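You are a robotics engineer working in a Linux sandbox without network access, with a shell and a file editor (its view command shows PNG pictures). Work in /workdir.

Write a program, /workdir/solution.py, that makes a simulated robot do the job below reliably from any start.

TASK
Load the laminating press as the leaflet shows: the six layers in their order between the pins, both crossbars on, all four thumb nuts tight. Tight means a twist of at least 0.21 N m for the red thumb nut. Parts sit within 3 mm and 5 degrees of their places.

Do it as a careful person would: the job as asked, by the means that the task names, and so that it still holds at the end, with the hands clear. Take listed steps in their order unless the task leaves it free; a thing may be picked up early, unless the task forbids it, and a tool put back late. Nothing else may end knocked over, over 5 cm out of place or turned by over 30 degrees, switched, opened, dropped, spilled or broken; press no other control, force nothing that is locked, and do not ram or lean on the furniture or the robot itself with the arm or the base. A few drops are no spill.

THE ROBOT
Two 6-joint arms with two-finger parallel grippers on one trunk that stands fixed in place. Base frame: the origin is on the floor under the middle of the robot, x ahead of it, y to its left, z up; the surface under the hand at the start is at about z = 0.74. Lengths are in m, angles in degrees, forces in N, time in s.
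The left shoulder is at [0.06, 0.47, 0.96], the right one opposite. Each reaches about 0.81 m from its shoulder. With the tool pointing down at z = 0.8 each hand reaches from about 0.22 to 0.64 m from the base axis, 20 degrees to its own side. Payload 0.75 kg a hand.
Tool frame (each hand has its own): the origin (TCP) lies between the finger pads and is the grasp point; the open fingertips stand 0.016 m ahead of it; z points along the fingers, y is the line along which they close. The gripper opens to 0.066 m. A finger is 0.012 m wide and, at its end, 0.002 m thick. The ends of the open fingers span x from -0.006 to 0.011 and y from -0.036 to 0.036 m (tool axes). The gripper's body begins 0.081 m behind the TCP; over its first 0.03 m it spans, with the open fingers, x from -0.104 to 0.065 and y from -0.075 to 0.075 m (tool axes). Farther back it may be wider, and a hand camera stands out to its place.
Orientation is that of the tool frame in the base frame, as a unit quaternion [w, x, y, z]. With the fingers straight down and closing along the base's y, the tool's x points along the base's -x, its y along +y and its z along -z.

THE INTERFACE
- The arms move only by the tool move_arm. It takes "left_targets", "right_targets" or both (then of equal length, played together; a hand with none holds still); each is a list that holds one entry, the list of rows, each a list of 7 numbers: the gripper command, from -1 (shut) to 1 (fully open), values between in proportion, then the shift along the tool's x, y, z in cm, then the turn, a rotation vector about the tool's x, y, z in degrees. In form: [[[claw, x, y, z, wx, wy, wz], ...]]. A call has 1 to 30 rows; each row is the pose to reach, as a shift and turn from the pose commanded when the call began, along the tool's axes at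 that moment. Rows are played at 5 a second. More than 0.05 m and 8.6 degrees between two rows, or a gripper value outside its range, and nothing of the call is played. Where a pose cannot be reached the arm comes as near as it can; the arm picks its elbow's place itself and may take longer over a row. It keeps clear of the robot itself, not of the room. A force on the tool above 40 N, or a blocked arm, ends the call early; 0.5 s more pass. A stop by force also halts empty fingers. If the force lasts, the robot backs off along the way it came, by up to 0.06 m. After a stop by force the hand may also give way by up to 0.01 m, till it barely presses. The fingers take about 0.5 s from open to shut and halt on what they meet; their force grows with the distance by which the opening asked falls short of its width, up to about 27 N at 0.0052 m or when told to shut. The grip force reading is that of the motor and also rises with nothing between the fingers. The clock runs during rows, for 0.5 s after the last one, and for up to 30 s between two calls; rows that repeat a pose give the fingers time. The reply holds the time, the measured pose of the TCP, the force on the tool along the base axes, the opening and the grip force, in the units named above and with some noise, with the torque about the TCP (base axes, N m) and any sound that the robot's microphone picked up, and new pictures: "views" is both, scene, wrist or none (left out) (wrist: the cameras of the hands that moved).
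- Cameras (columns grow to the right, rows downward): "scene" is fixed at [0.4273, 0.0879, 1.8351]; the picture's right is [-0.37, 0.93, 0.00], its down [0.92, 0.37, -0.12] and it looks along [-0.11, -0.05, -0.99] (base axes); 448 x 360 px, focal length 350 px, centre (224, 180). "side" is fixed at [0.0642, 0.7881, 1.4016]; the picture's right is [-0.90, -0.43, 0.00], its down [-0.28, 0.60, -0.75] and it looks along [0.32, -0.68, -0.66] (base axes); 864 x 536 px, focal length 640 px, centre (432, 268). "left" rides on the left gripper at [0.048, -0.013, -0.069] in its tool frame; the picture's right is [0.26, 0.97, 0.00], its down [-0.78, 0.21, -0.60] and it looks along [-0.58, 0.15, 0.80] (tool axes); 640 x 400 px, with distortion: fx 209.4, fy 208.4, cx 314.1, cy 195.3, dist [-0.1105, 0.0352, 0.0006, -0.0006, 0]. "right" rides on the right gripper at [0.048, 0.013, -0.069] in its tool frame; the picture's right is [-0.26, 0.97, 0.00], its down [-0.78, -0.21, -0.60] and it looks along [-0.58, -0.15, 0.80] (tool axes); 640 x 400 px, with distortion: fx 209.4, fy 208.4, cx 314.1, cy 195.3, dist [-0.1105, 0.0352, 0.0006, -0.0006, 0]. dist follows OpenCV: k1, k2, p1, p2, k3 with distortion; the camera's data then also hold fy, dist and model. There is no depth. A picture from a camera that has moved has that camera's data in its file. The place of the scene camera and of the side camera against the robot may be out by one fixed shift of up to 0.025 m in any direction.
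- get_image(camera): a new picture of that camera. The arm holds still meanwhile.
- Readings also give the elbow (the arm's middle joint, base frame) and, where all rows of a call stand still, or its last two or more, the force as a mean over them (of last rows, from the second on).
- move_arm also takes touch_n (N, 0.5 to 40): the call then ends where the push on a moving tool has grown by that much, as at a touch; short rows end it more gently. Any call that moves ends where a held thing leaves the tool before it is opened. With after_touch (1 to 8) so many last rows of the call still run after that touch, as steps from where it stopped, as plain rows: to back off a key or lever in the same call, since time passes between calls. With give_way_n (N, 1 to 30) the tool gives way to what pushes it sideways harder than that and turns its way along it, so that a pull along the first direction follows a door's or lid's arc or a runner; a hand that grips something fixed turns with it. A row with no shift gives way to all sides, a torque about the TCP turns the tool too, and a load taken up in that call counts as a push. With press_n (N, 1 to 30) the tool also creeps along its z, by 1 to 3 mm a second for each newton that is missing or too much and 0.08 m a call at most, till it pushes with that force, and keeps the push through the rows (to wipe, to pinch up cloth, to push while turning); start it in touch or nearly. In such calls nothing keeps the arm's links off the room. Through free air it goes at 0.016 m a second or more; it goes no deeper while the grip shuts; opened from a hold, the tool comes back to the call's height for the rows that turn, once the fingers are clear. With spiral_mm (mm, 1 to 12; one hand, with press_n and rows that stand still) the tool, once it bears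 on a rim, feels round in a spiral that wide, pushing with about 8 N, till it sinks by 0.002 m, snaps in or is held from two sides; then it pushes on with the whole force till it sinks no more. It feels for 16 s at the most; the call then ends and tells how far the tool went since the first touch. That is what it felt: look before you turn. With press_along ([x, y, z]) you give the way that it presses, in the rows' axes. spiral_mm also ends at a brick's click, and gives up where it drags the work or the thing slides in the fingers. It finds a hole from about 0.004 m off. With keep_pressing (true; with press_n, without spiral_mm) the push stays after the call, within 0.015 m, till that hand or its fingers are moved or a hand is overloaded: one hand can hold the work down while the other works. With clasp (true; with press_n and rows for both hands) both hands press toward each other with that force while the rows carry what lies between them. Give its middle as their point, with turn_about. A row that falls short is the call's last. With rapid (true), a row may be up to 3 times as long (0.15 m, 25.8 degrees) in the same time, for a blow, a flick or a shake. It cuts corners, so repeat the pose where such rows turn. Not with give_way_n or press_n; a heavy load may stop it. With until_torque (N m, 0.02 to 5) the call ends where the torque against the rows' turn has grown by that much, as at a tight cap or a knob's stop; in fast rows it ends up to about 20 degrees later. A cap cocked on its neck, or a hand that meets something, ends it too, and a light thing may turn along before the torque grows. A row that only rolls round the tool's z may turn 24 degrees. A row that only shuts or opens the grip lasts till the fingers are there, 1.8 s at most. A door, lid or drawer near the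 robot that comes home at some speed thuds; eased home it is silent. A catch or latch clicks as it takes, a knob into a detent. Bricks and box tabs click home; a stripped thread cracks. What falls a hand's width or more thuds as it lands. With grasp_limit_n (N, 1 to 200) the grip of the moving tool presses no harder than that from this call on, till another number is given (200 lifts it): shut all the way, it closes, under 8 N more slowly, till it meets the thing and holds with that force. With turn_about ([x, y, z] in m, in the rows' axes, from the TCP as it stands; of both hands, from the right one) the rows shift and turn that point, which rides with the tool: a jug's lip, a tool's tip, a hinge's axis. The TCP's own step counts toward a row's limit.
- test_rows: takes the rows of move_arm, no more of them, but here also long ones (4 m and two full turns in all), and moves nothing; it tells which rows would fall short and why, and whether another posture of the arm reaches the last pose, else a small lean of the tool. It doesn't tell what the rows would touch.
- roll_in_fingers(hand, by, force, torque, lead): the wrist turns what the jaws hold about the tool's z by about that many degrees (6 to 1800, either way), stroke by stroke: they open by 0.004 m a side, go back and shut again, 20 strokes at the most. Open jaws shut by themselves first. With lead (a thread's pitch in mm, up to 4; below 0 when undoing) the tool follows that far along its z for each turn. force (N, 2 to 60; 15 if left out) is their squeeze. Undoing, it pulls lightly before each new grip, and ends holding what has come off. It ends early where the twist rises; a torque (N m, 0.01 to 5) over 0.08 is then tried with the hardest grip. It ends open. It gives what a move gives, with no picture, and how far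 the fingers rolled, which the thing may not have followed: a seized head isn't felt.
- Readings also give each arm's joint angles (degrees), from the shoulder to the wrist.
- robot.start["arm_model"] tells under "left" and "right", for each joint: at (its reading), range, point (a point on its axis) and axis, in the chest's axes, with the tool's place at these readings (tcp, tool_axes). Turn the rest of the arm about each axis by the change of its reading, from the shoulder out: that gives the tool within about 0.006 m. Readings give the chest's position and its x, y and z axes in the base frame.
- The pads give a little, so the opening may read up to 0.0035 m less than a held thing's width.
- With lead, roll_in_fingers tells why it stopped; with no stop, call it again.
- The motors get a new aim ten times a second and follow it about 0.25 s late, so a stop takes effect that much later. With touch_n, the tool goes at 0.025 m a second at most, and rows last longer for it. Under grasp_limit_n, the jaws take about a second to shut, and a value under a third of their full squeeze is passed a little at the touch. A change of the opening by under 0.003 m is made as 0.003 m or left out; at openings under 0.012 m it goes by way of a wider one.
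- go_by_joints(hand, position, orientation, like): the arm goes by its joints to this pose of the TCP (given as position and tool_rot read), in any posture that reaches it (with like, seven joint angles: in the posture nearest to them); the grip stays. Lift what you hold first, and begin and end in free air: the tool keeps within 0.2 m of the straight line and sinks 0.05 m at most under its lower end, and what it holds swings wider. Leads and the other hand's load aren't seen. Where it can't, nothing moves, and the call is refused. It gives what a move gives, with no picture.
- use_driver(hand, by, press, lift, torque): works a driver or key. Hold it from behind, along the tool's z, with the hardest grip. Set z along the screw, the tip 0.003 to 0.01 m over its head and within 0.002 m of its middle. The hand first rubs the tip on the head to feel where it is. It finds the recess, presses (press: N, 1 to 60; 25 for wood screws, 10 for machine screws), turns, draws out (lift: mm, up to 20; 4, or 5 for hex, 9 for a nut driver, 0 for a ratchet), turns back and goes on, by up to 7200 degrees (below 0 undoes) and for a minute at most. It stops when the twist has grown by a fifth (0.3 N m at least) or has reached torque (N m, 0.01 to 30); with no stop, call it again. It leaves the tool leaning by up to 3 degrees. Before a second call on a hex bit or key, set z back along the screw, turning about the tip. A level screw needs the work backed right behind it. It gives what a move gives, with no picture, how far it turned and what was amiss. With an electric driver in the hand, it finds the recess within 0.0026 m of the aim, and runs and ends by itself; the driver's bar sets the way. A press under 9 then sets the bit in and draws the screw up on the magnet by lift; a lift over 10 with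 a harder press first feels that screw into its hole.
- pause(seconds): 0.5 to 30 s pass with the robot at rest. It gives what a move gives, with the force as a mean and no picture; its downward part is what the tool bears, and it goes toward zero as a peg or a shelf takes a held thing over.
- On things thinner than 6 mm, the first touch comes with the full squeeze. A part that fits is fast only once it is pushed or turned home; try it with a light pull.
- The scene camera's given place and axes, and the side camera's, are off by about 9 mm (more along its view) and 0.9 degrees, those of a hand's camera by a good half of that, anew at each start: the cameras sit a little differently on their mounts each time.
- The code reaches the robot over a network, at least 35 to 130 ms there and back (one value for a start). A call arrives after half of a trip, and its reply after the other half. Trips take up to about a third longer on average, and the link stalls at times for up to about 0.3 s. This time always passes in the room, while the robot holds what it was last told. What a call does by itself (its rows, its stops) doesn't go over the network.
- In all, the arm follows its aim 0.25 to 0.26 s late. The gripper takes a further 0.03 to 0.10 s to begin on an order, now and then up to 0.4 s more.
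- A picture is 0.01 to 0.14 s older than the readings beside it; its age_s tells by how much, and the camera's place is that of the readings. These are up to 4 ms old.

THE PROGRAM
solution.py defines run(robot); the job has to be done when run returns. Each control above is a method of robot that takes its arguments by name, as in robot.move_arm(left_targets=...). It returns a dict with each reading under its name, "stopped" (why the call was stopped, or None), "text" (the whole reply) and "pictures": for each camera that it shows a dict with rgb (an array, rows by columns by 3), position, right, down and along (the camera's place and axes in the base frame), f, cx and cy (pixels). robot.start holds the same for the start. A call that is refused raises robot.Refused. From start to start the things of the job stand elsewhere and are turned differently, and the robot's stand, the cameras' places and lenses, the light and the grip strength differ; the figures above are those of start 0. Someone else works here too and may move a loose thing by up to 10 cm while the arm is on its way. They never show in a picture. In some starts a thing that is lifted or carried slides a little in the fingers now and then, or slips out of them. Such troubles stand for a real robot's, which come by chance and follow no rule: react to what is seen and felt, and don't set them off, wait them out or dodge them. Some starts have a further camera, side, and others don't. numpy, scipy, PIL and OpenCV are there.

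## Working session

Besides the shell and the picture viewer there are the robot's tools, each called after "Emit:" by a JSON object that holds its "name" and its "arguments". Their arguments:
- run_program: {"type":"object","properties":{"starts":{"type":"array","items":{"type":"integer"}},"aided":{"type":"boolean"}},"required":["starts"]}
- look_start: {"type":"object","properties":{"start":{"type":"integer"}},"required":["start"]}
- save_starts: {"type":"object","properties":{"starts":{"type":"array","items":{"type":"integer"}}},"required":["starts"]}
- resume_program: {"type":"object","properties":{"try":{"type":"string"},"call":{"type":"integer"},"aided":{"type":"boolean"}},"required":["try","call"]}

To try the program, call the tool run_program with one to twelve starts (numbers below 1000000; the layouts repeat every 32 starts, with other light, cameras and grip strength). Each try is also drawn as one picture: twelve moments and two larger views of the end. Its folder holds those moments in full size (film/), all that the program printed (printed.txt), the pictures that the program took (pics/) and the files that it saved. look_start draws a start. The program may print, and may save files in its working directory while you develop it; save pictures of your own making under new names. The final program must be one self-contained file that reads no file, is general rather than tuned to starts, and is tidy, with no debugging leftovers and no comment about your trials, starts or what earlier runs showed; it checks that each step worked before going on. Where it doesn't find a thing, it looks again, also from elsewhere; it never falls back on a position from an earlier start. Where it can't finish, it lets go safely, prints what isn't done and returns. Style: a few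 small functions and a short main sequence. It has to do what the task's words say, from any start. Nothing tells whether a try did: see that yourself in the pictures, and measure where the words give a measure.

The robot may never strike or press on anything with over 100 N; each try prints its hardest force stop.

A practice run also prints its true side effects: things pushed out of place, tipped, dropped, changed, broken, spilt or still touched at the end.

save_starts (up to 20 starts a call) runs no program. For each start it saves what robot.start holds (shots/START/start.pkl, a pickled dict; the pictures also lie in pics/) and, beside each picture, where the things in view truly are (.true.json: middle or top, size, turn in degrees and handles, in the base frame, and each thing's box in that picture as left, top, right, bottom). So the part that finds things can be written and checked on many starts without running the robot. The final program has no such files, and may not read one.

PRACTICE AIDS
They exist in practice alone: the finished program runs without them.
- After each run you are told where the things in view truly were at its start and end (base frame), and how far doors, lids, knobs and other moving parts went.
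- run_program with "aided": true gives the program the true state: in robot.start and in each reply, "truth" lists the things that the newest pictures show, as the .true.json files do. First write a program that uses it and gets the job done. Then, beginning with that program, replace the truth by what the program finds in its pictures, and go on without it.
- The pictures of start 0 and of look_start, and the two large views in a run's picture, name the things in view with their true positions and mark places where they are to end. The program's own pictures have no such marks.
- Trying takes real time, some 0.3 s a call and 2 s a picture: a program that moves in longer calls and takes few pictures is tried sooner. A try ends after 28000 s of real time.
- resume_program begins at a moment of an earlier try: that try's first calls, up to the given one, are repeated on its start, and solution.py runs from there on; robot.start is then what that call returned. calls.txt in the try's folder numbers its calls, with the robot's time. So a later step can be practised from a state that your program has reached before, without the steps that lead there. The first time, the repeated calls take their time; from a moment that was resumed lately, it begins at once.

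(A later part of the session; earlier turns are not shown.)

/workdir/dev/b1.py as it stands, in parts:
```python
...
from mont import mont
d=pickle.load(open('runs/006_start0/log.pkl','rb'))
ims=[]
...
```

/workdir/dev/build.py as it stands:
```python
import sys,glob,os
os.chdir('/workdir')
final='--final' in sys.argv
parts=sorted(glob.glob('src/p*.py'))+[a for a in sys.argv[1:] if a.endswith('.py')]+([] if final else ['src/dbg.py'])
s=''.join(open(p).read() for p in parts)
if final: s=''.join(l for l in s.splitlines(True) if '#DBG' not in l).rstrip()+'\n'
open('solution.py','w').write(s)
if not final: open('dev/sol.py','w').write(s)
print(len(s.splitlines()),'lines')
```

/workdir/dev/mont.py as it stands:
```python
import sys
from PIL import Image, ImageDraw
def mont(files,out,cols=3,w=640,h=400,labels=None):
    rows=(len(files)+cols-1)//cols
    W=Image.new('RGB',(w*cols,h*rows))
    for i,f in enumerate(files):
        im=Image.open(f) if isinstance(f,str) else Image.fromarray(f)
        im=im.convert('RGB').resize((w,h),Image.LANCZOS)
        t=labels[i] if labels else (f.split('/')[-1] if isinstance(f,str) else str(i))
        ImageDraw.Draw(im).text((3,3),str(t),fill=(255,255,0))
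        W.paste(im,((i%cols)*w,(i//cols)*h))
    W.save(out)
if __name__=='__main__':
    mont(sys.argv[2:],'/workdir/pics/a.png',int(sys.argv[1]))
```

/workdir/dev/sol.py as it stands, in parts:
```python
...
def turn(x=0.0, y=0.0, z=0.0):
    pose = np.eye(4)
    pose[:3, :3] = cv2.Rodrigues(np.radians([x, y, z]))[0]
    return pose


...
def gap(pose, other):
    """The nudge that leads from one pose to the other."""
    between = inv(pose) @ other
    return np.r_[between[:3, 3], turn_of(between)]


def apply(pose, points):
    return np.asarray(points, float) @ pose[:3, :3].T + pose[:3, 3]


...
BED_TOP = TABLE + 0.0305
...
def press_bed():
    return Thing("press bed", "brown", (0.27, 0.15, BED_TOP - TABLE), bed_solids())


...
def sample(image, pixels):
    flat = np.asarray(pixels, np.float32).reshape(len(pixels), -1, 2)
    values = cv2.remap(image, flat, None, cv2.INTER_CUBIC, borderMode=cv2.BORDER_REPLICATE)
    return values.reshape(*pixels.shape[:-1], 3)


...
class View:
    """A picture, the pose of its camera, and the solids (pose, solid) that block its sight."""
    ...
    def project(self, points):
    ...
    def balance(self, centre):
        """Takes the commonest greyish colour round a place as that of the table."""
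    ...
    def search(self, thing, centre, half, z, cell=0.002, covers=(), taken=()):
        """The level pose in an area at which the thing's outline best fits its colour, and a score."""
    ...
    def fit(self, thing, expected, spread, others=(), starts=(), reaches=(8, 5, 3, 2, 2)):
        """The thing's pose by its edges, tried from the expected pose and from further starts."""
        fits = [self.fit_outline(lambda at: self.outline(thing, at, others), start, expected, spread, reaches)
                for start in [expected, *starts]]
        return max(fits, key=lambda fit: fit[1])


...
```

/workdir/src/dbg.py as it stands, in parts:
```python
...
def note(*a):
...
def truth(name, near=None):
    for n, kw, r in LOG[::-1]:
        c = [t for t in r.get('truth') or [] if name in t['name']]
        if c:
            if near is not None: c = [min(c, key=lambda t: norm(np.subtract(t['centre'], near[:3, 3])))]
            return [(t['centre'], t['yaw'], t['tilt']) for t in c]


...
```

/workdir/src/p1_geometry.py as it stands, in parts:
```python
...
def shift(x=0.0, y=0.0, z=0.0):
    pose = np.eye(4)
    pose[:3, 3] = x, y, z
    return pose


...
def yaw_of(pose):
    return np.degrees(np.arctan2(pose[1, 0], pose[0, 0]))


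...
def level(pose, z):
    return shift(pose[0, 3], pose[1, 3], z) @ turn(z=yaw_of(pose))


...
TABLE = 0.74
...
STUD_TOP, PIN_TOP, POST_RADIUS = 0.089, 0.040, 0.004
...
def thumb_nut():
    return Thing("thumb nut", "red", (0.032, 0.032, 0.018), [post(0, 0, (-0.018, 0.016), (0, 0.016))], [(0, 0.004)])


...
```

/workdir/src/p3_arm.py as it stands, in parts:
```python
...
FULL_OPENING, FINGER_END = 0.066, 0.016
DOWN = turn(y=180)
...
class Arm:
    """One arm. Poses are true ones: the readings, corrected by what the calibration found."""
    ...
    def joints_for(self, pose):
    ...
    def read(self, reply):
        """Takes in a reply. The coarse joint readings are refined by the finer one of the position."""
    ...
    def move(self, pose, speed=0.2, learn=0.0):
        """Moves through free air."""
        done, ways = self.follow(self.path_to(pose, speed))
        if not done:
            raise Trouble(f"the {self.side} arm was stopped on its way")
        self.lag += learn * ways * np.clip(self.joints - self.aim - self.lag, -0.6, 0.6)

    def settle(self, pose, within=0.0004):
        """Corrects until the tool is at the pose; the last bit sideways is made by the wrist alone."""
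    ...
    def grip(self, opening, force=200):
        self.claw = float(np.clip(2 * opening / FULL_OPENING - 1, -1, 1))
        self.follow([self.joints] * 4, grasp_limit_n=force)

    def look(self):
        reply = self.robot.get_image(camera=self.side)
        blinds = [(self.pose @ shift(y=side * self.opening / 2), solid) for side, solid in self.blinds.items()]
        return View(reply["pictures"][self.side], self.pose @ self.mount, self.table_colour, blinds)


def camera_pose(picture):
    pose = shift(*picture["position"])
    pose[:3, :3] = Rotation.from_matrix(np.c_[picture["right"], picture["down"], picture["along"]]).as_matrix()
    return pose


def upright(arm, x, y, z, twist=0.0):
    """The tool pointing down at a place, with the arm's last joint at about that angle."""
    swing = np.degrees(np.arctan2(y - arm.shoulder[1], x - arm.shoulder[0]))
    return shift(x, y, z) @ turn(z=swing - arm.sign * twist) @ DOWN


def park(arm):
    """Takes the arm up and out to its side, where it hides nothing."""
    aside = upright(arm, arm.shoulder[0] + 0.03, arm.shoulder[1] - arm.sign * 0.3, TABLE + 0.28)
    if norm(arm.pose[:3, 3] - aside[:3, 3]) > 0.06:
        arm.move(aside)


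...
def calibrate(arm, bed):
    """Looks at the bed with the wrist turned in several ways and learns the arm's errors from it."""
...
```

View /workdir/pics/a.png

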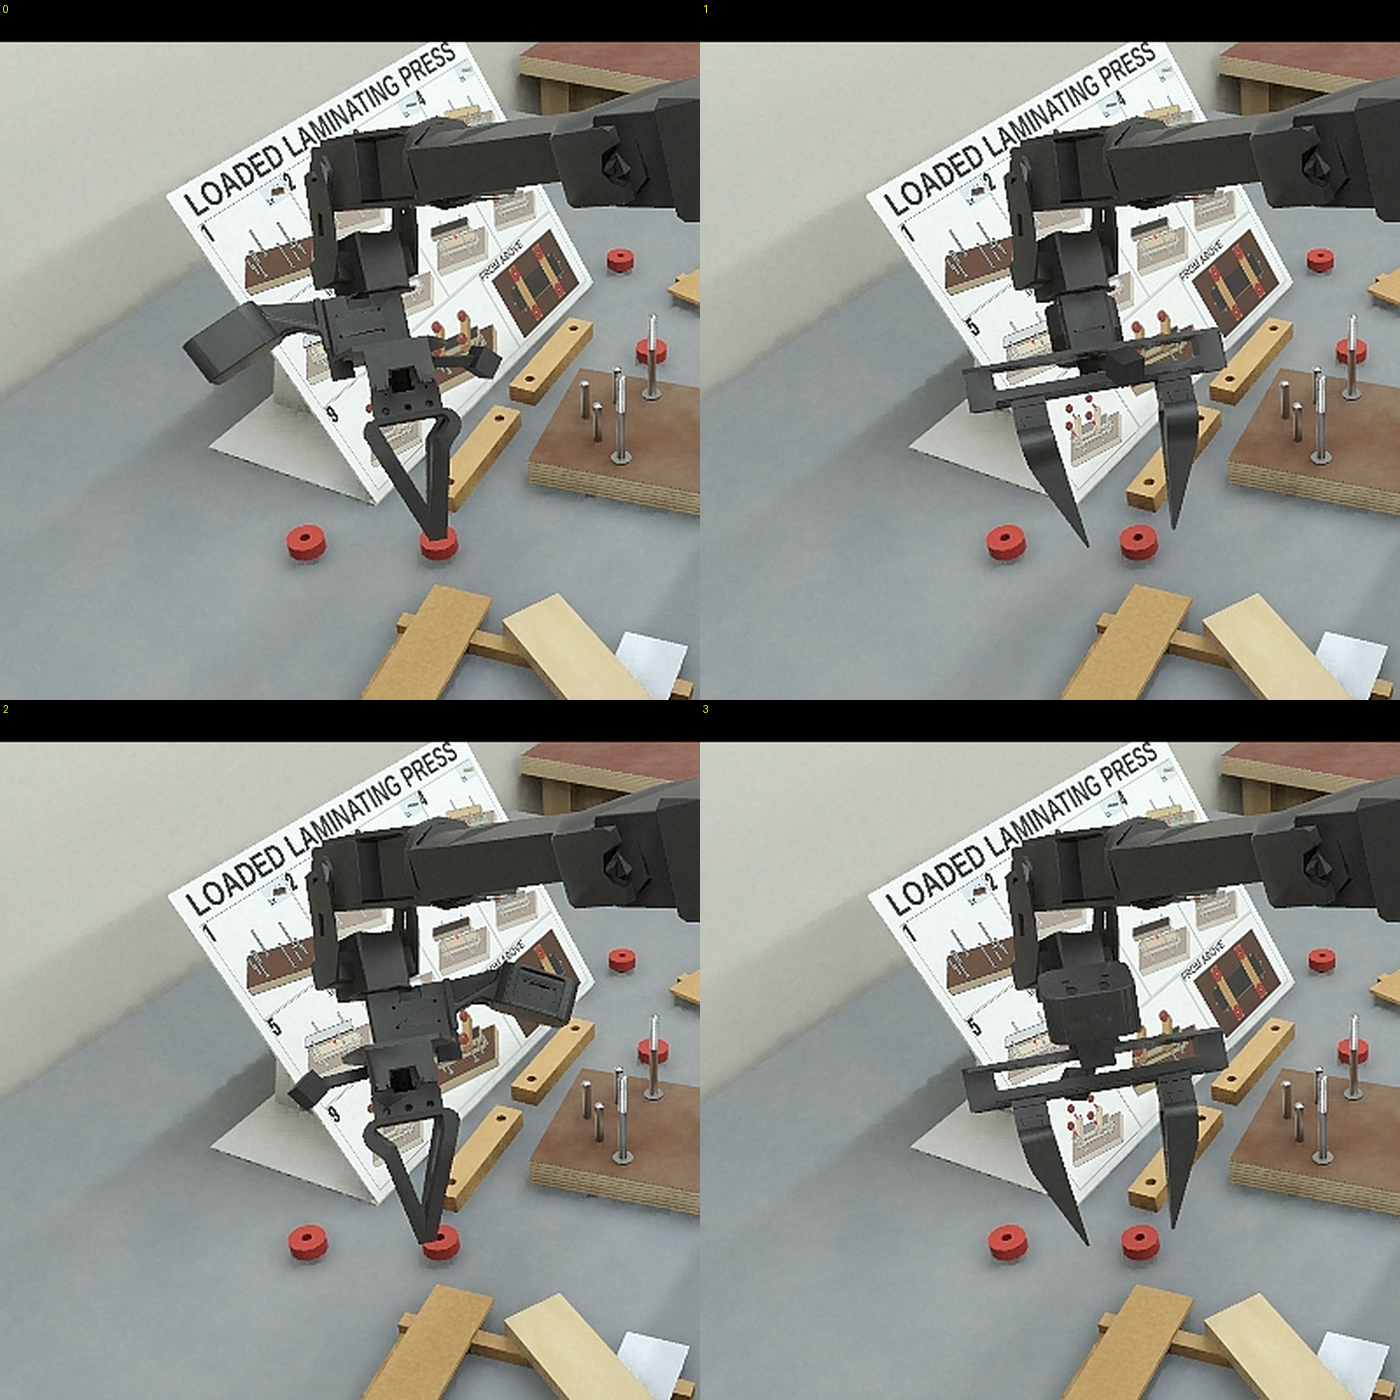

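View /workdir/start0/pics/000_side.png

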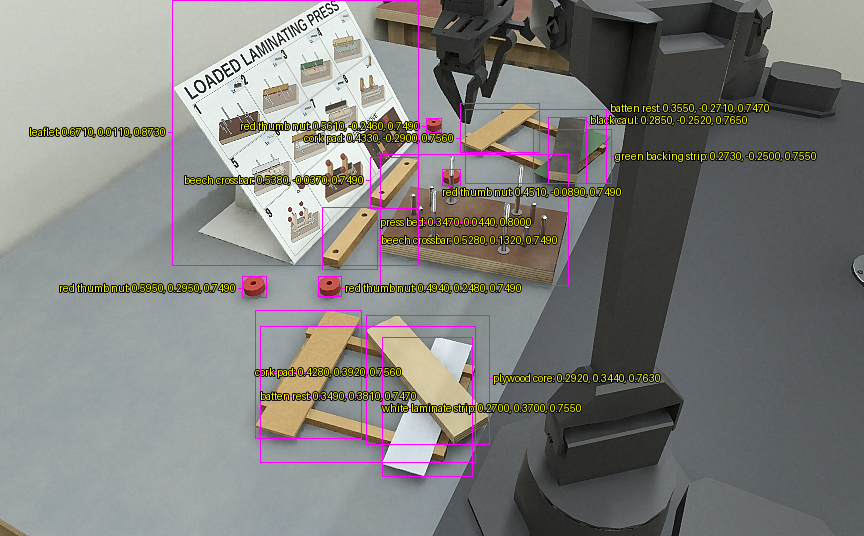

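```bash
cd /workdir && cat > dev/b2.py <<'E'
import pickle,cv2,numpy as np,sys
sys.path.insert(0,'dev')
from sol import *
from mont import mont
d=pickle.load(open('runs/006_start0/log.pkl','rb'))
ims=[]
recs=d['views'][-4:]
# correct side camera with the bed
r=recs[0];p=dict(r['picture']);p['rgb']=cv2.imdecode(p['rgb'],1);v=View(p,r['pose']);v.balance((.45,.1))
bed=press_bed();g,sc=v.search(bed,r['bed'][:2,3],(.09,.09),BED_TOP,.003)
g=g@turn(z=180*(g[:3,0]@r['bed'][:3,0]<0))
P,sh=v.fit(bed,g,(.02,.02,.02,1,1,3));print(gap(r['bed'],P),sh)
cam=r['bed']@inv(P)@r['pose']
for i,r in enumerate(recs):
    p=dict(r['picture']);p['rgb']=cv2.imdecode(p['rgb'],1)
    v=View(p,cam)
    a,z=np.meshgrid(np.arange(-140,140,1/2.5)/1000,np.arange(-250,30,1/2.5)/1000)
    pts=np.stack([a,0*a,z] if i%2==0 else [0*a,a,z],-1)
    im=np.clip(sample(v.rgb,v.project(apply(r['tool'],pts)))*1.3,0,255).astype(np.uint8).copy()
    for k in range(0,280,20):
        cv2.line(im,(int(k*2.5),0),(int(k*2.5),700),(0,160,255) if k!=140 else (255,0,0),1);cv2.putText(im,str(k-140),(int(k*2.5),695),0,.4,(255,255,0))
        cv2.line(im,(0,int((k+10)*2.5)),(700,int((k+10)*2.5)),(0,160,255) if k!=240 else (255,0,0),1);cv2.putText(im,str(k-240),(0,int((k+10)*2.5)),0,.4,(255,0,0))
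    ims.append(im)
mont(ims,'pics/a.png',2,700,700)
E
python3 dev/b2.py
```

```text
[-0.0342  0.0062  0.0052 -0.4961  0.5133  0.2255] 0.8400443620698494
```

View /workdir/pics/a.png

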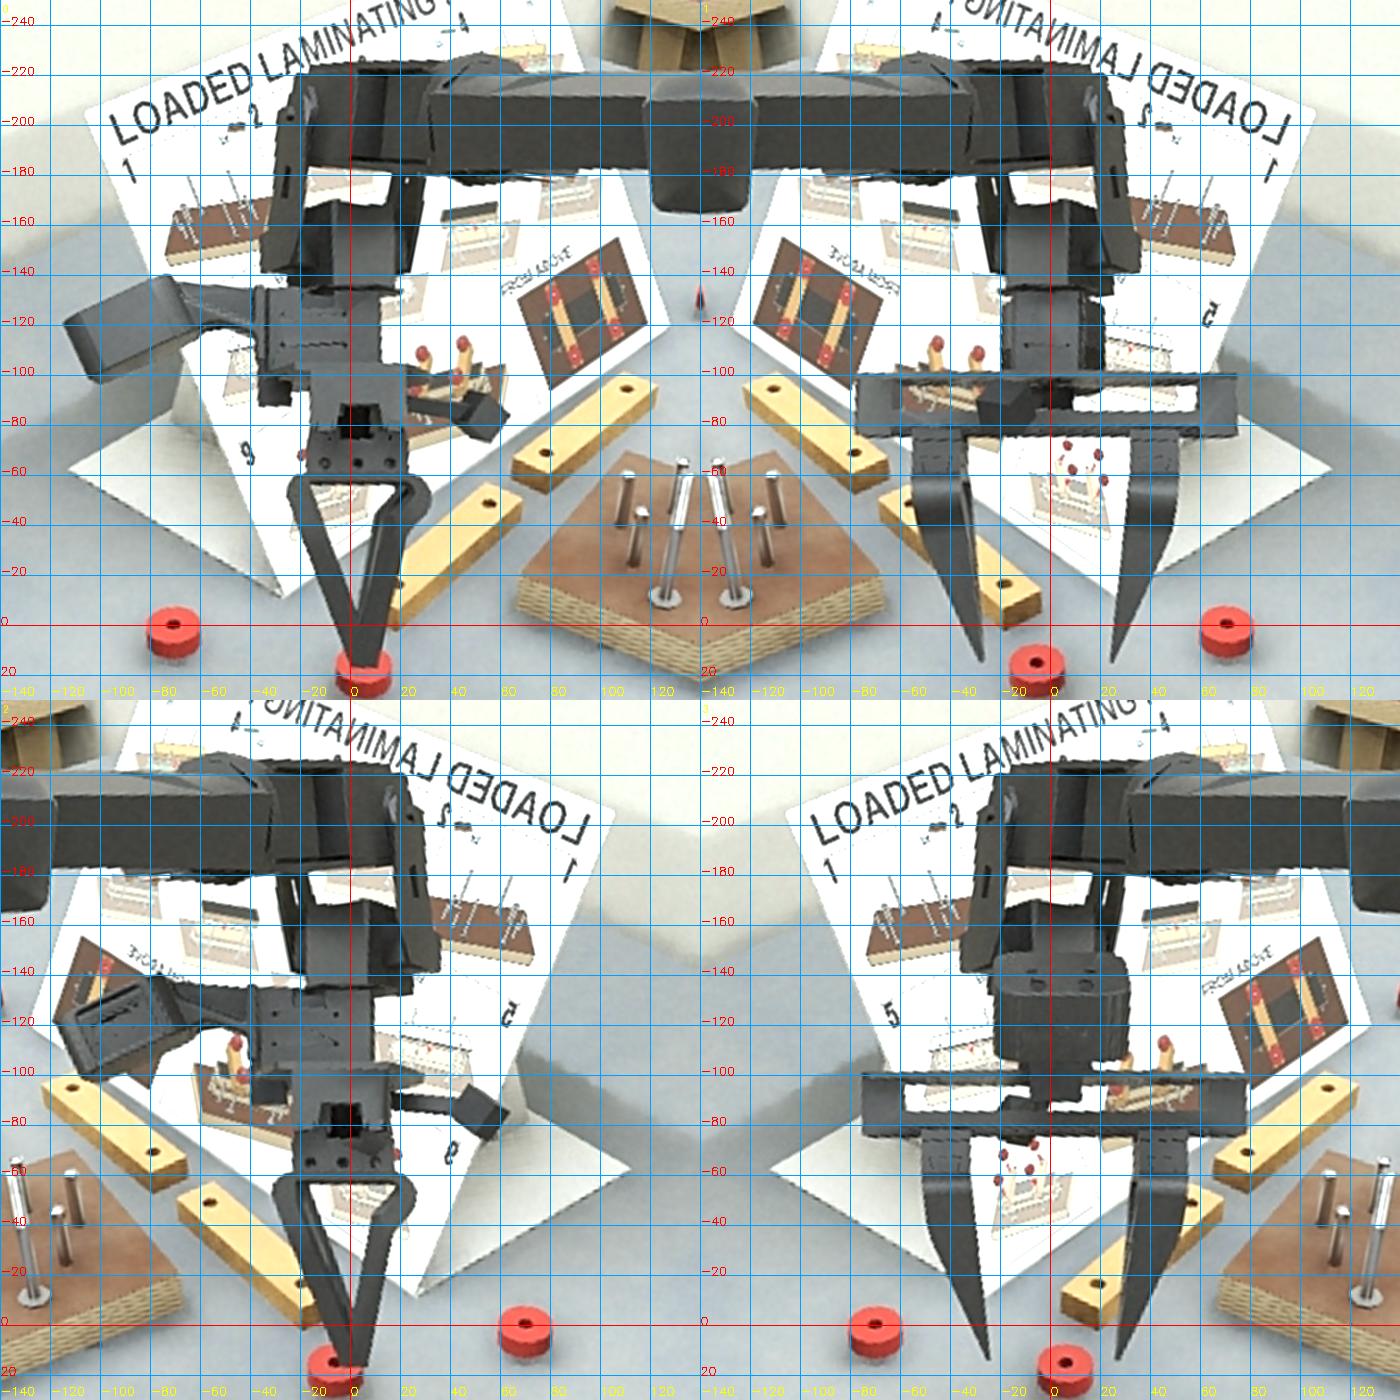

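```bash
cd /workdir
python3 - <<'E'
import sys
sys.path.insert(0,'/workdir/dev')
from mont import mont
import glob
S=[1,9,10,13,18,20,22,24,25,27,30,31]
mont([glob.glob(f'/workdir/shots/{s}/pics/*scene.png')[0] for s in S],'/workdir/pics/a.png',3,600,482,S)
E
cat dev/a10.py | head -30
```

```text
from vis import *
from mont import mont
from scipy.optimize import least_squares
def things(s):
    th={}
    for c in ['scene','side','left','right']:
        for t in json.load(open(f'../shots/{s}/pics/000_{c}.true.json'))['things']: th.setdefault((t['name'],tuple(t['centre'])),t)
    return list(th.values())
if __name__=='__main__':
  ims=[]
  for s in range(32):
    p=pickle.load(open(f'../shots/{s}/start.pkl','rb'))['pictures']['scene']; C=campose(p)
    th=[t for t in json.load(open(f'../shots/{s}/pics/000_scene.true.json'))['things'] if t['name'].split()[0] in('red','beech','cork') and 'box' in t]
    P=np.array([t['centre'] for t in th]);U=np.array([[(t['box'][0]+t['box'][2])/2,(t['box'][1]+t['box'][3])/2] for t in th])
    o=least_squares(lambda x:np.r_[(proj(p,ap(inv(step(x,C[:3,3])@C),P))-U).ravel(),x/.03],np.zeros(6)); C=step(o.x,C[:3,3])@C
    if s<8: print((o.x[:3]*1000).round(),np.degrees(o.x[3:]).round(1))
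    X,Y=np.meshgrid(np.arange(.75,.1,-.003),np.arange(.56,-.56,-.003),indexing='ij')
    im=sample(p['rgb'],proj(p,ap(inv(C),np.stack([X,Y,X*0+.745],-1)))).copy()
    px=lambda x,y:(int((.56-y)/.003),int((.75-x)/.003))
    for sg in(1,-1): cv2.circle(im,px(.06,.47*sg),int(.58/.003),(0,0,255),1)
    for t in things(s):
        c=np.array([[a*t['size'][0]/2,b*t['size'][1]/2,0] for a,b in((1,1),(1,-1),(-1,-1),(-1,1))])@rz(t['yaw']).T+t['centre']
        cv2.polylines(im,[np.array([px(*v[:2]) for v in c])],True,(255,0,255) if t['name']=='press bed' else (0,255,0))
    ims.append(im)
  mont(ims,'../pics/b.png',6,320,186)
```

View /workdir/pics/a.png

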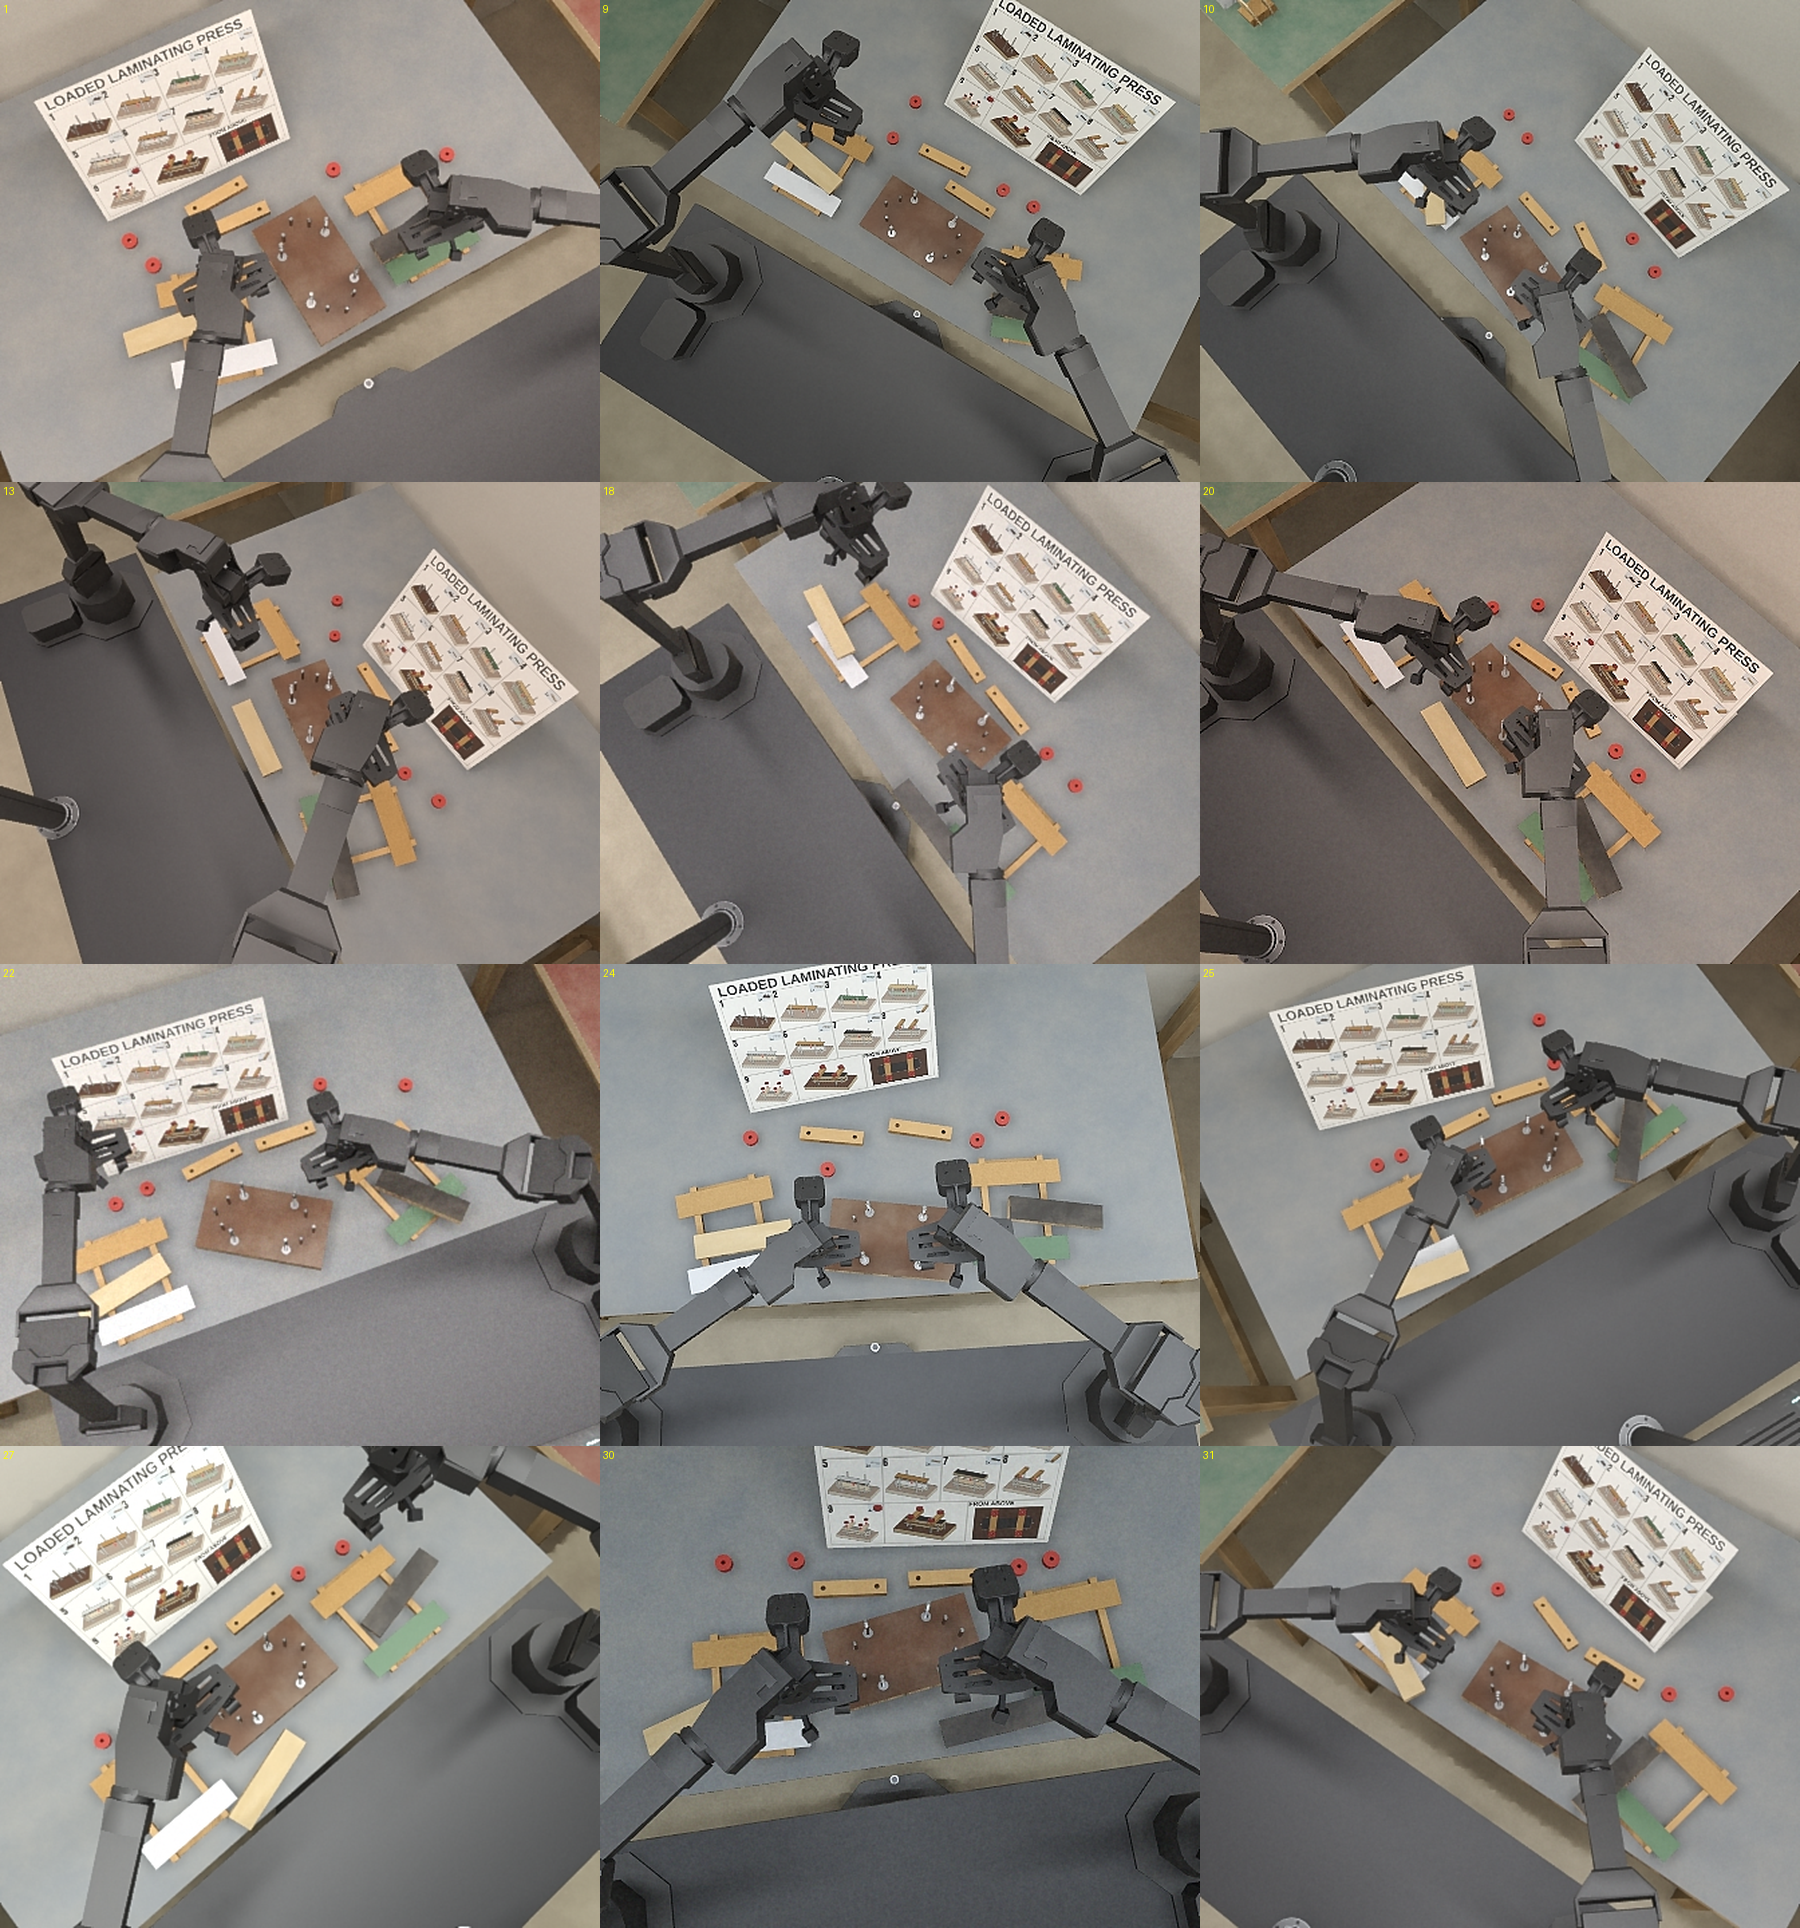

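```bash
cd /workdir && cat > dev/e0.py <<'E'
MM = np.repeat([1000, 1], 3)

def survey_bed(robot):
    p = robot.get_image(camera='scene')['pictures']['scene']
    v = View(p, camera_pose(p)); v.balance((0.45, 0))
    bed = press_bed()
    g, sc = v.search(bed, np.array([0.42, 0]), (0.2, 0.3), BED_TOP, 0.003)
    pose, share = v.fit(bed, g, (.02, .02, .02, .5, .5, 5), reaches=(4, 3, 2, 2))
    bed.pose = level(pose, BED_TOP)
    return bed, v

def grasp(offset=0., depth=0., lean=0., flip=0., centre=0.003):
    return shift(offset, 0, -depth) @ turn(y=lean) @ turn(z=flip) @ DOWN @ shift(-centre, 0, -FINGER_END)

def lift(z): return shift(z=z)

def pick(arm, th, depth, force, opening=0.066, lean=0, centre=.003, offset=0):
    arm.grip(0.066)
    if th.round: th.pose = upright(arm, *th.pose[:3, 3]) @ DOWN
    g = min((grasp(offset, depth, lean, f, centre) for f in (0, 180)), key=lambda g: abs(arm.joints_for(th.pose @ g)[5]))
    arm.move(lift(.13) @ th.pose @ g @ shift(x=.04))
    v = arm.look()
    guess, sc = v.search(th, th.pose[:2, 3], (.04, .04), th.pose[2, 3])
    guess = guess @ turn(z=yaw_of(th.pose) if th.round else 180 * (guess[:3, 0] @ th.pose[:3, 0] < 0))
    th.pose, share = v.fit(th, guess, (.01, .01, .003, 2, 2, .01 if th.round else 5))
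    note('far', th.name, guess, sc, th.pose, share, truth(th.name, th.pose))
    arm.move(lift(depth + .02) @ th.pose @ g, .1); arm.settle(lift(depth + .02) @ th.pose @ g, .001)
    v = arm.look()
    th.pose, share = v.fit(th, th.pose, (.003, .003, .002, .5, .5, .01 if th.round else 1), reaches=(6, 4, 3, 2))
    note('near', th.pose, share)
    if opening < .066: arm.grip(opening)
    G = th.pose @ g
    arm.move(G, .03); note('down', gap(G, arm.pose) * MM); arm.settle(G); note('settled', gap(G, arm.pose) * MM)
    arm.grip(0, force); note('gripped', arm.opening, arm.reply[arm.side + '_gripper_force'], gap(G, arm.pose) * MM)
    held = inv(arm.pose) @ th.pose
    arm.move(lift(.03) @ arm.pose, .04); arm.move(lift(.11) @ arm.pose, .1)
    v = arm.look()
    seen, share = v.fit(th, arm.pose @ held, (.003, .001, .003, 2, 5, .01 if th.round else 2))
    note('held', gap(arm.pose @ held, seen) * MM, share, arm.opening, truth(th.name, seen))
    return inv(arm.pose) @ seen

def align(arm, bed, th, held, seat):
    for i in range(2):
        G = bed.pose @ seat @ inv(held)
        if th.round: G = shift(*(bed.pose @ seat)[:3, 3]) @ level(arm.pose @ held @ shift(), 0) @ shift(*(-inv(level(arm.pose @ held, 0))[:3, :3] @ level(arm.pose @ held, 0)[:3, 3])) @ inv(held)
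        arm.move(G, .1); arm.settle(G)
        v = arm.look()
        th.pose, share = v.fit(th, arm.pose @ held, (.002, .001, .002, 1, 2, .01 if th.round else 1), reaches=(4, 3, 2, 2))
        b, s2 = v.fit(bed, bed.pose, (.005, .005, .002, .4, .4, 1), [th], reaches=(5, 3, 2, 2))
        note('align', gap(arm.pose @ held, th.pose) * MM, share, gap(bed.pose, b) * MM, s2, 'off', gap(b @ seat, th.pose) * MM)
        held, bed.pose = inv(arm.pose) @ th.pose, b
    return held

E
cat > dev/e2.py <<'E'
def run(robot):
    L, R = Arm(robot, 'left'), Arm(robot, 'right')
    park(L); park(R)
    bed, v = survey_bed(robot)
    calibrate(L, bed)
    nut = thumb_nut(); nut.pose, sc = v.search(nut, np.array([.52, .23]), (.05, .05), TABLE + .018)
    held = pick(L, nut, .012, 15, centre=0)
    seat = shift(.055, .05, STUD_TOP + .018 + .006)
    held = align(L, bed, nut, held, seat)
    G = L.pose
    for z in (.004, .007, .010, .013):
        L.move(lift(-z) @ G, .01); L.look(); note('lower', z, gap(G, L.pose) * MM, L.reply['left_wrist_force'], truth('nut', L.pose))
    for i in range(6):
        r = robot.roll_in_fingers(hand='left', by=360 if i < 3 else 1800, lead=1.25, torque=0.35); L.read(r)
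        L.look(); note('rolled', r['time_s'], gap(G, L.pose) * MM, L.opening, r['left_ft_torque'], truth('nut', L.pose), truth('bed'))
E
python3 dev/build.py dev/e0.py dev/e2.py
```

```text
687 lines
```

Emit:
{"name": "run_program", "arguments": {"starts": [0], "aided": true}}

```text
start 0: the program ran to its end; ended at 174 s after 77 calls; force stops 0; side effects: none; picture: runs/007_start0/film.png
truly, at the start (base frame, m): press bed middle [0.347, 0.044, 0.8], turned 9.0 degrees; cork pad middle [0.428, 0.392, 0.756], turned -82.0 degrees; green backing strip middle [0.273, -0.25, 0.755], turned -104.0 degrees; plywood core middle [0.292, 0.344, 0.763], turned 150.0 degrees; white laminate strip middle [0.27, 0.37, 0.755], turned -82.0 degrees; cork pad middle [0.433, -0.29, 0.756], turned -104.0 degrees; black caul middle [0.285, -0.252, 0.765], turned 102.0 degrees; beech crossbar middle [0.528, 0.132, 0.749], turned -86.0 degrees; beech crossbar middle [0.538, -0.037, 0.749], turned -88.0 degrees; red thumb nut middle [0.595, 0.295, 0.749], turned 92.0 degrees; red thumb nut middle [0.494, 0.248, 0.749], turned 86.0 degrees; red thumb nut middle [0.451, -0.089, 0.749], turned -55.0 degrees; red thumb nut middle [0.561, -0.246, 0.749], turned -83.0 degrees; batten rest middle [0.349, 0.381, 0.747], turned -82.0 degrees; batten rest middle [0.355, -0.271, 0.747], turned -104.0 degrees; leaflet middle [0.671, 0.011, 0.873], turned -90.0 degrees
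truly, at the end (base frame, m): press bed middle [0.347, 0.045, 0.8], turned 9.0 degrees; cork pad middle [0.428, 0.392, 0.756], turned -82.0 degrees; green backing strip middle [0.273, -0.25, 0.755], turned -104.0 degrees; plywood core middle [0.292, 0.344, 0.763], turned 150.0 degrees; white laminate strip middle [0.27, 0.37, 0.755], turned -82.0 degrees; cork pad middle [0.433, -0.29, 0.756], turned -104.0 degrees; black caul middle [0.285, -0.252, 0.765], turned 102.0 degrees; beech crossbar middle [0.528, 0.132, 0.749], turned -86.0 degrees; beech crossbar middle [0.538, -0.037, 0.749], turned -88.0 degrees; red thumb nut middle [0.595, 0.295, 0.749], turned 92.0 degrees; red thumb nut middle [0.393, 0.103, 0.851], turned -83.0 degrees; red thumb nut middle [0.451, -0.089, 0.749], turned -55.0 degrees; red thumb nut middle [0.561, -0.246, 0.749], turned -83.0 degrees; leaflet middle [0.671, 0.011, 0.873], turned -90.0 degrees; batten rest middle [0.349, 0.381, 0.747], turned -82.0 degrees; batten rest middle [0.355, -0.271, 0.747], turned -104.0 degrees
```

```bash
cd /workdir && cat > dev/show.py <<'E'
"""show.py run views... : pictures with fits drawn; option z=x0,y0,x1,y1 crop; c=cols; raw"""
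import pickle,cv2,numpy as np,sys,glob
sys.path.insert(0,'/workdir/dev')
from mont import mont
a=sys.argv[1:];run=glob.glob(f'/workdir/runs/{a[0]}' + ('' if 'start' in a[0] else '*'))[0]
opt=dict(x.split('=') for x in a if '=' in x);ids=[int(x) for x in a[1:] if x.lstrip('-').isdigit()]
V=pickle.load(open(run+'/log.pkl','rb'))['views']
cols=int(opt.get('c',2));W=int(opt.get('w',1500))//cols;ims=[];lab=[]
for i in ids:
    r=V[i];im=cv2.imdecode(r['picture']['rgb'],1)
    x0,y0,x1,y1=map(int,opt['z'].split(',')) if 'z' in opt else (0,0,im.shape[1],im.shape[0])
    k=W/(x1-x0);im=cv2.resize(im[y0:y1,x0:x1],None,fx=k,fy=k,interpolation=cv2.INTER_CUBIC)
    if 'raw' not in a:
      for f,c in zip(r['fits'],[(255,0,255),(0,255,0),(0,255,255),(255,255,0),(0,0,255),(255,0,0)]*9):
        for u in (f['uv']-(x0,y0)+.5)*k-.5: cv2.circle(im,tuple(np.int32(np.round(u*16))),10,c,-1,cv2.LINE_AA,4)
    ims.append(im);lab.append(f"{i} "+' '.join(f"{f['name'][:5]} {f['share']:.2f}" for f in r['fits'][:8]))
mont(ims,'/workdir/pics/a.png',cols,W,ims[0].shape[0],lab)
E
cat runs/007*/trace.txt | cut -c1-520; python3 dev/show.py 007 7 8 9 11 15 -1
```

```text
8 v1: calib left 0.86 [-0.0369 0.0318 -0.0062 1.21 2.12 -1.37] 1
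10 v2: calib left 0.87 [-0.0005 -0.0005 0.0004 0.14 -0.19 -0.0242] 0.9434
12 v3: calib left 0.86 [0.0008 -0.0003 0.0005 -0.10 -0.0984 -0.0467] 0.8855
14 v4: calib left 0.83 [-0.0007 0.0001 -0.0004 0.11 0.19 0.0426] 0.8855
16 v5: calib left 0.89 [-0. -0.0005 -0.0001 -0.012 0.16 -0.0795] 0.8855
18 v6: calib left 0.86 [0.0003 0.0001 0.0001 0.29 0.20 -0.0353] 0.8855
18 v6: bias [0.88 0.12 -0.34 -0.91 -1.43 2.53] [0.0306 -0.0141 -0.001] [0.0002 -0.0002 -0. -0.11 -0.0646 -0.0604]
21 v7: far thumb nut <0.5280 0.2300 0.7580 y-27.1 t0.0> 0.8686 <0.5295 0.2293 0.7563 y-27.1 t0.2> 0.7423 [([0.494, 0.248, 0.749], 86.0, 0)]
28 v8: near <0.5301 0.2292 0.7563 y-27.1 t0.3> 0.8102
29 v8: down [1.99 -1.23 0.88 0.20 0.41 0.0008]
33 v8: settled [0.26 0.19 -0.54 -0.033 0.043 -0.0998]
34 v8: gripped 0.0331 0 [1.13 0.57 -0.82 0.13 0.26 -0.12]
37 v9: held [-0.0023 0.74 0.15 -0.72 -0.51 -0.] 0.691 0.0289 [([0.496, 0.248, 0.887], 86.0, 1)]
47 v10: align [-0.23 -0.0364 0.64 -0.0978 -0.71 -0.] 0.7448 [-0.10 -0.37 -0.0853 0.29 -0.0709 0.15] 0.8266 off [0.55 1.21 1.45 -0.86 -0.71 -35.67]
57 v11: align [-0.0736 -0.029 -0.041 -0.17 0.83 0.] 0.8264 [-0.0867 0.14 0.40 0.29 0.17 -0.12] 0.806 off [-1.18 1.23 -0.82 -0.18 0.94 -35.50]
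59 v12: lower 0.004 [-0.31 -0.0038 3.87 0.0275 -0.0826 -0.009] [1.6, -3.0, 4.3] [([0.392, 0.102, 0.871], 86.0, 2)]
61 v13: lower 0.007 [-0.76 0.14 6.31 0.0148 -0.0772 -0.0349] [6.1, -7.4, 11.9] [([0.392, 0.102, 0.869], 86.0, 2)]
63 v14: lower 0.01 [-0.90 0.0833 6.63 0.10 -0.30 -0.0346] [3.5, -3.2, 12.9] [([0.392, 0.102, 0.869], 86.0, 1)]
65 v15: lower 0.013 [-1.54 0.81 13.10 0.0714 -0.22 -0.0367] [3.0, -1.6, 4.3] [([0.393, 0.103, 0.862], 86.0, 1)]
66 v15:   TEXT roll_in_fingers fingers rolled: 170.0 | strokes: 3 | stopped: the grip shut on nothing
67 v16: rolled 161.7 [-2.56 0.41 8.65 -0.0453 -0.0276 -166.54] 0 [-0.12, 0.0, 0.01] [([0.393, 0.103, 0.851], -83.0, 0)] [([0.347, 0.045, 0.8], 9.0, 0)]
68 v16:   TEXT roll_in_fingers fingers rolled: 0.0 | strokes: 0 | stopped: the jaws are shut, and hold nothing
69 v17: rolled 164.1 [-2.56 0.41 8.65 -0.0453 -0.0276 -166.54] 0 [-0.13, -0.04, 0.01] [([0.393, 0.103, 0.851], -83.0, 0)] [([0.347, 0.045, 0.8], 9.0, 0)]
70 v17:   TEXT roll_in_fingers fingers rolled: 0.0 | strokes: 0 | stopped: the jaws are shut, and hold nothing
71 v18: rolled 166.4 [-2.56 0.41 8.65 -0.0453 -0.0276 -166.54] 0 [-0.12, -0.01, -0.01] [([0.393, 0.103, 0.851], -83.0, 0)] [([0.347, 0.045, 0.8], 9.0, 0)]
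72 v18:   TEXT roll_in_fingers fingers rolled: 0.0 | strokes: 0 | stopped: the jaws are shut, and hold nothing
73 v19: rolled 168.7 [-2.56 0.41 8.65 -0.0453 -0.0276 -166.54] 0 [-0.1, -0.02, -0.02] [([0.393, 0.103, 0.851], -83.0, 0)] [([0.347, 0.045, 0.8], 9.0, 0)]
74 v19:   TEXT roll_in_fingers fingers rolled: 0.0 | strokes: 0 | stopped: the jaws are shut, and hold nothing
75 v20: rolled 171 [-2.56 0.41 8.65 -0.0453 -0.0276 -166.54] 0 [-0.12, -0.01, 0.04] [([0.393, 0.103, 0.851], -83.0, 0)] [([0.347, 0.045, 0.8], 9.0, 0)]
76 v20:   TEXT roll_in_fingers fingers rolled: 0.0 | strokes: 0 | stopped: the jaws are shut, and hold nothing
77 v21: rolled 173.3 [-2.56 0.41 8.65 -0.0453 -0.0276 -166.54] 0 [-0.12, 0.0, 0.05] [([0.393, 0.103, 0.851], -83.0, 0)] [([0.347, 0.045, 0.8], 9.0, 0)]
77 v21: cpu 7.594
```

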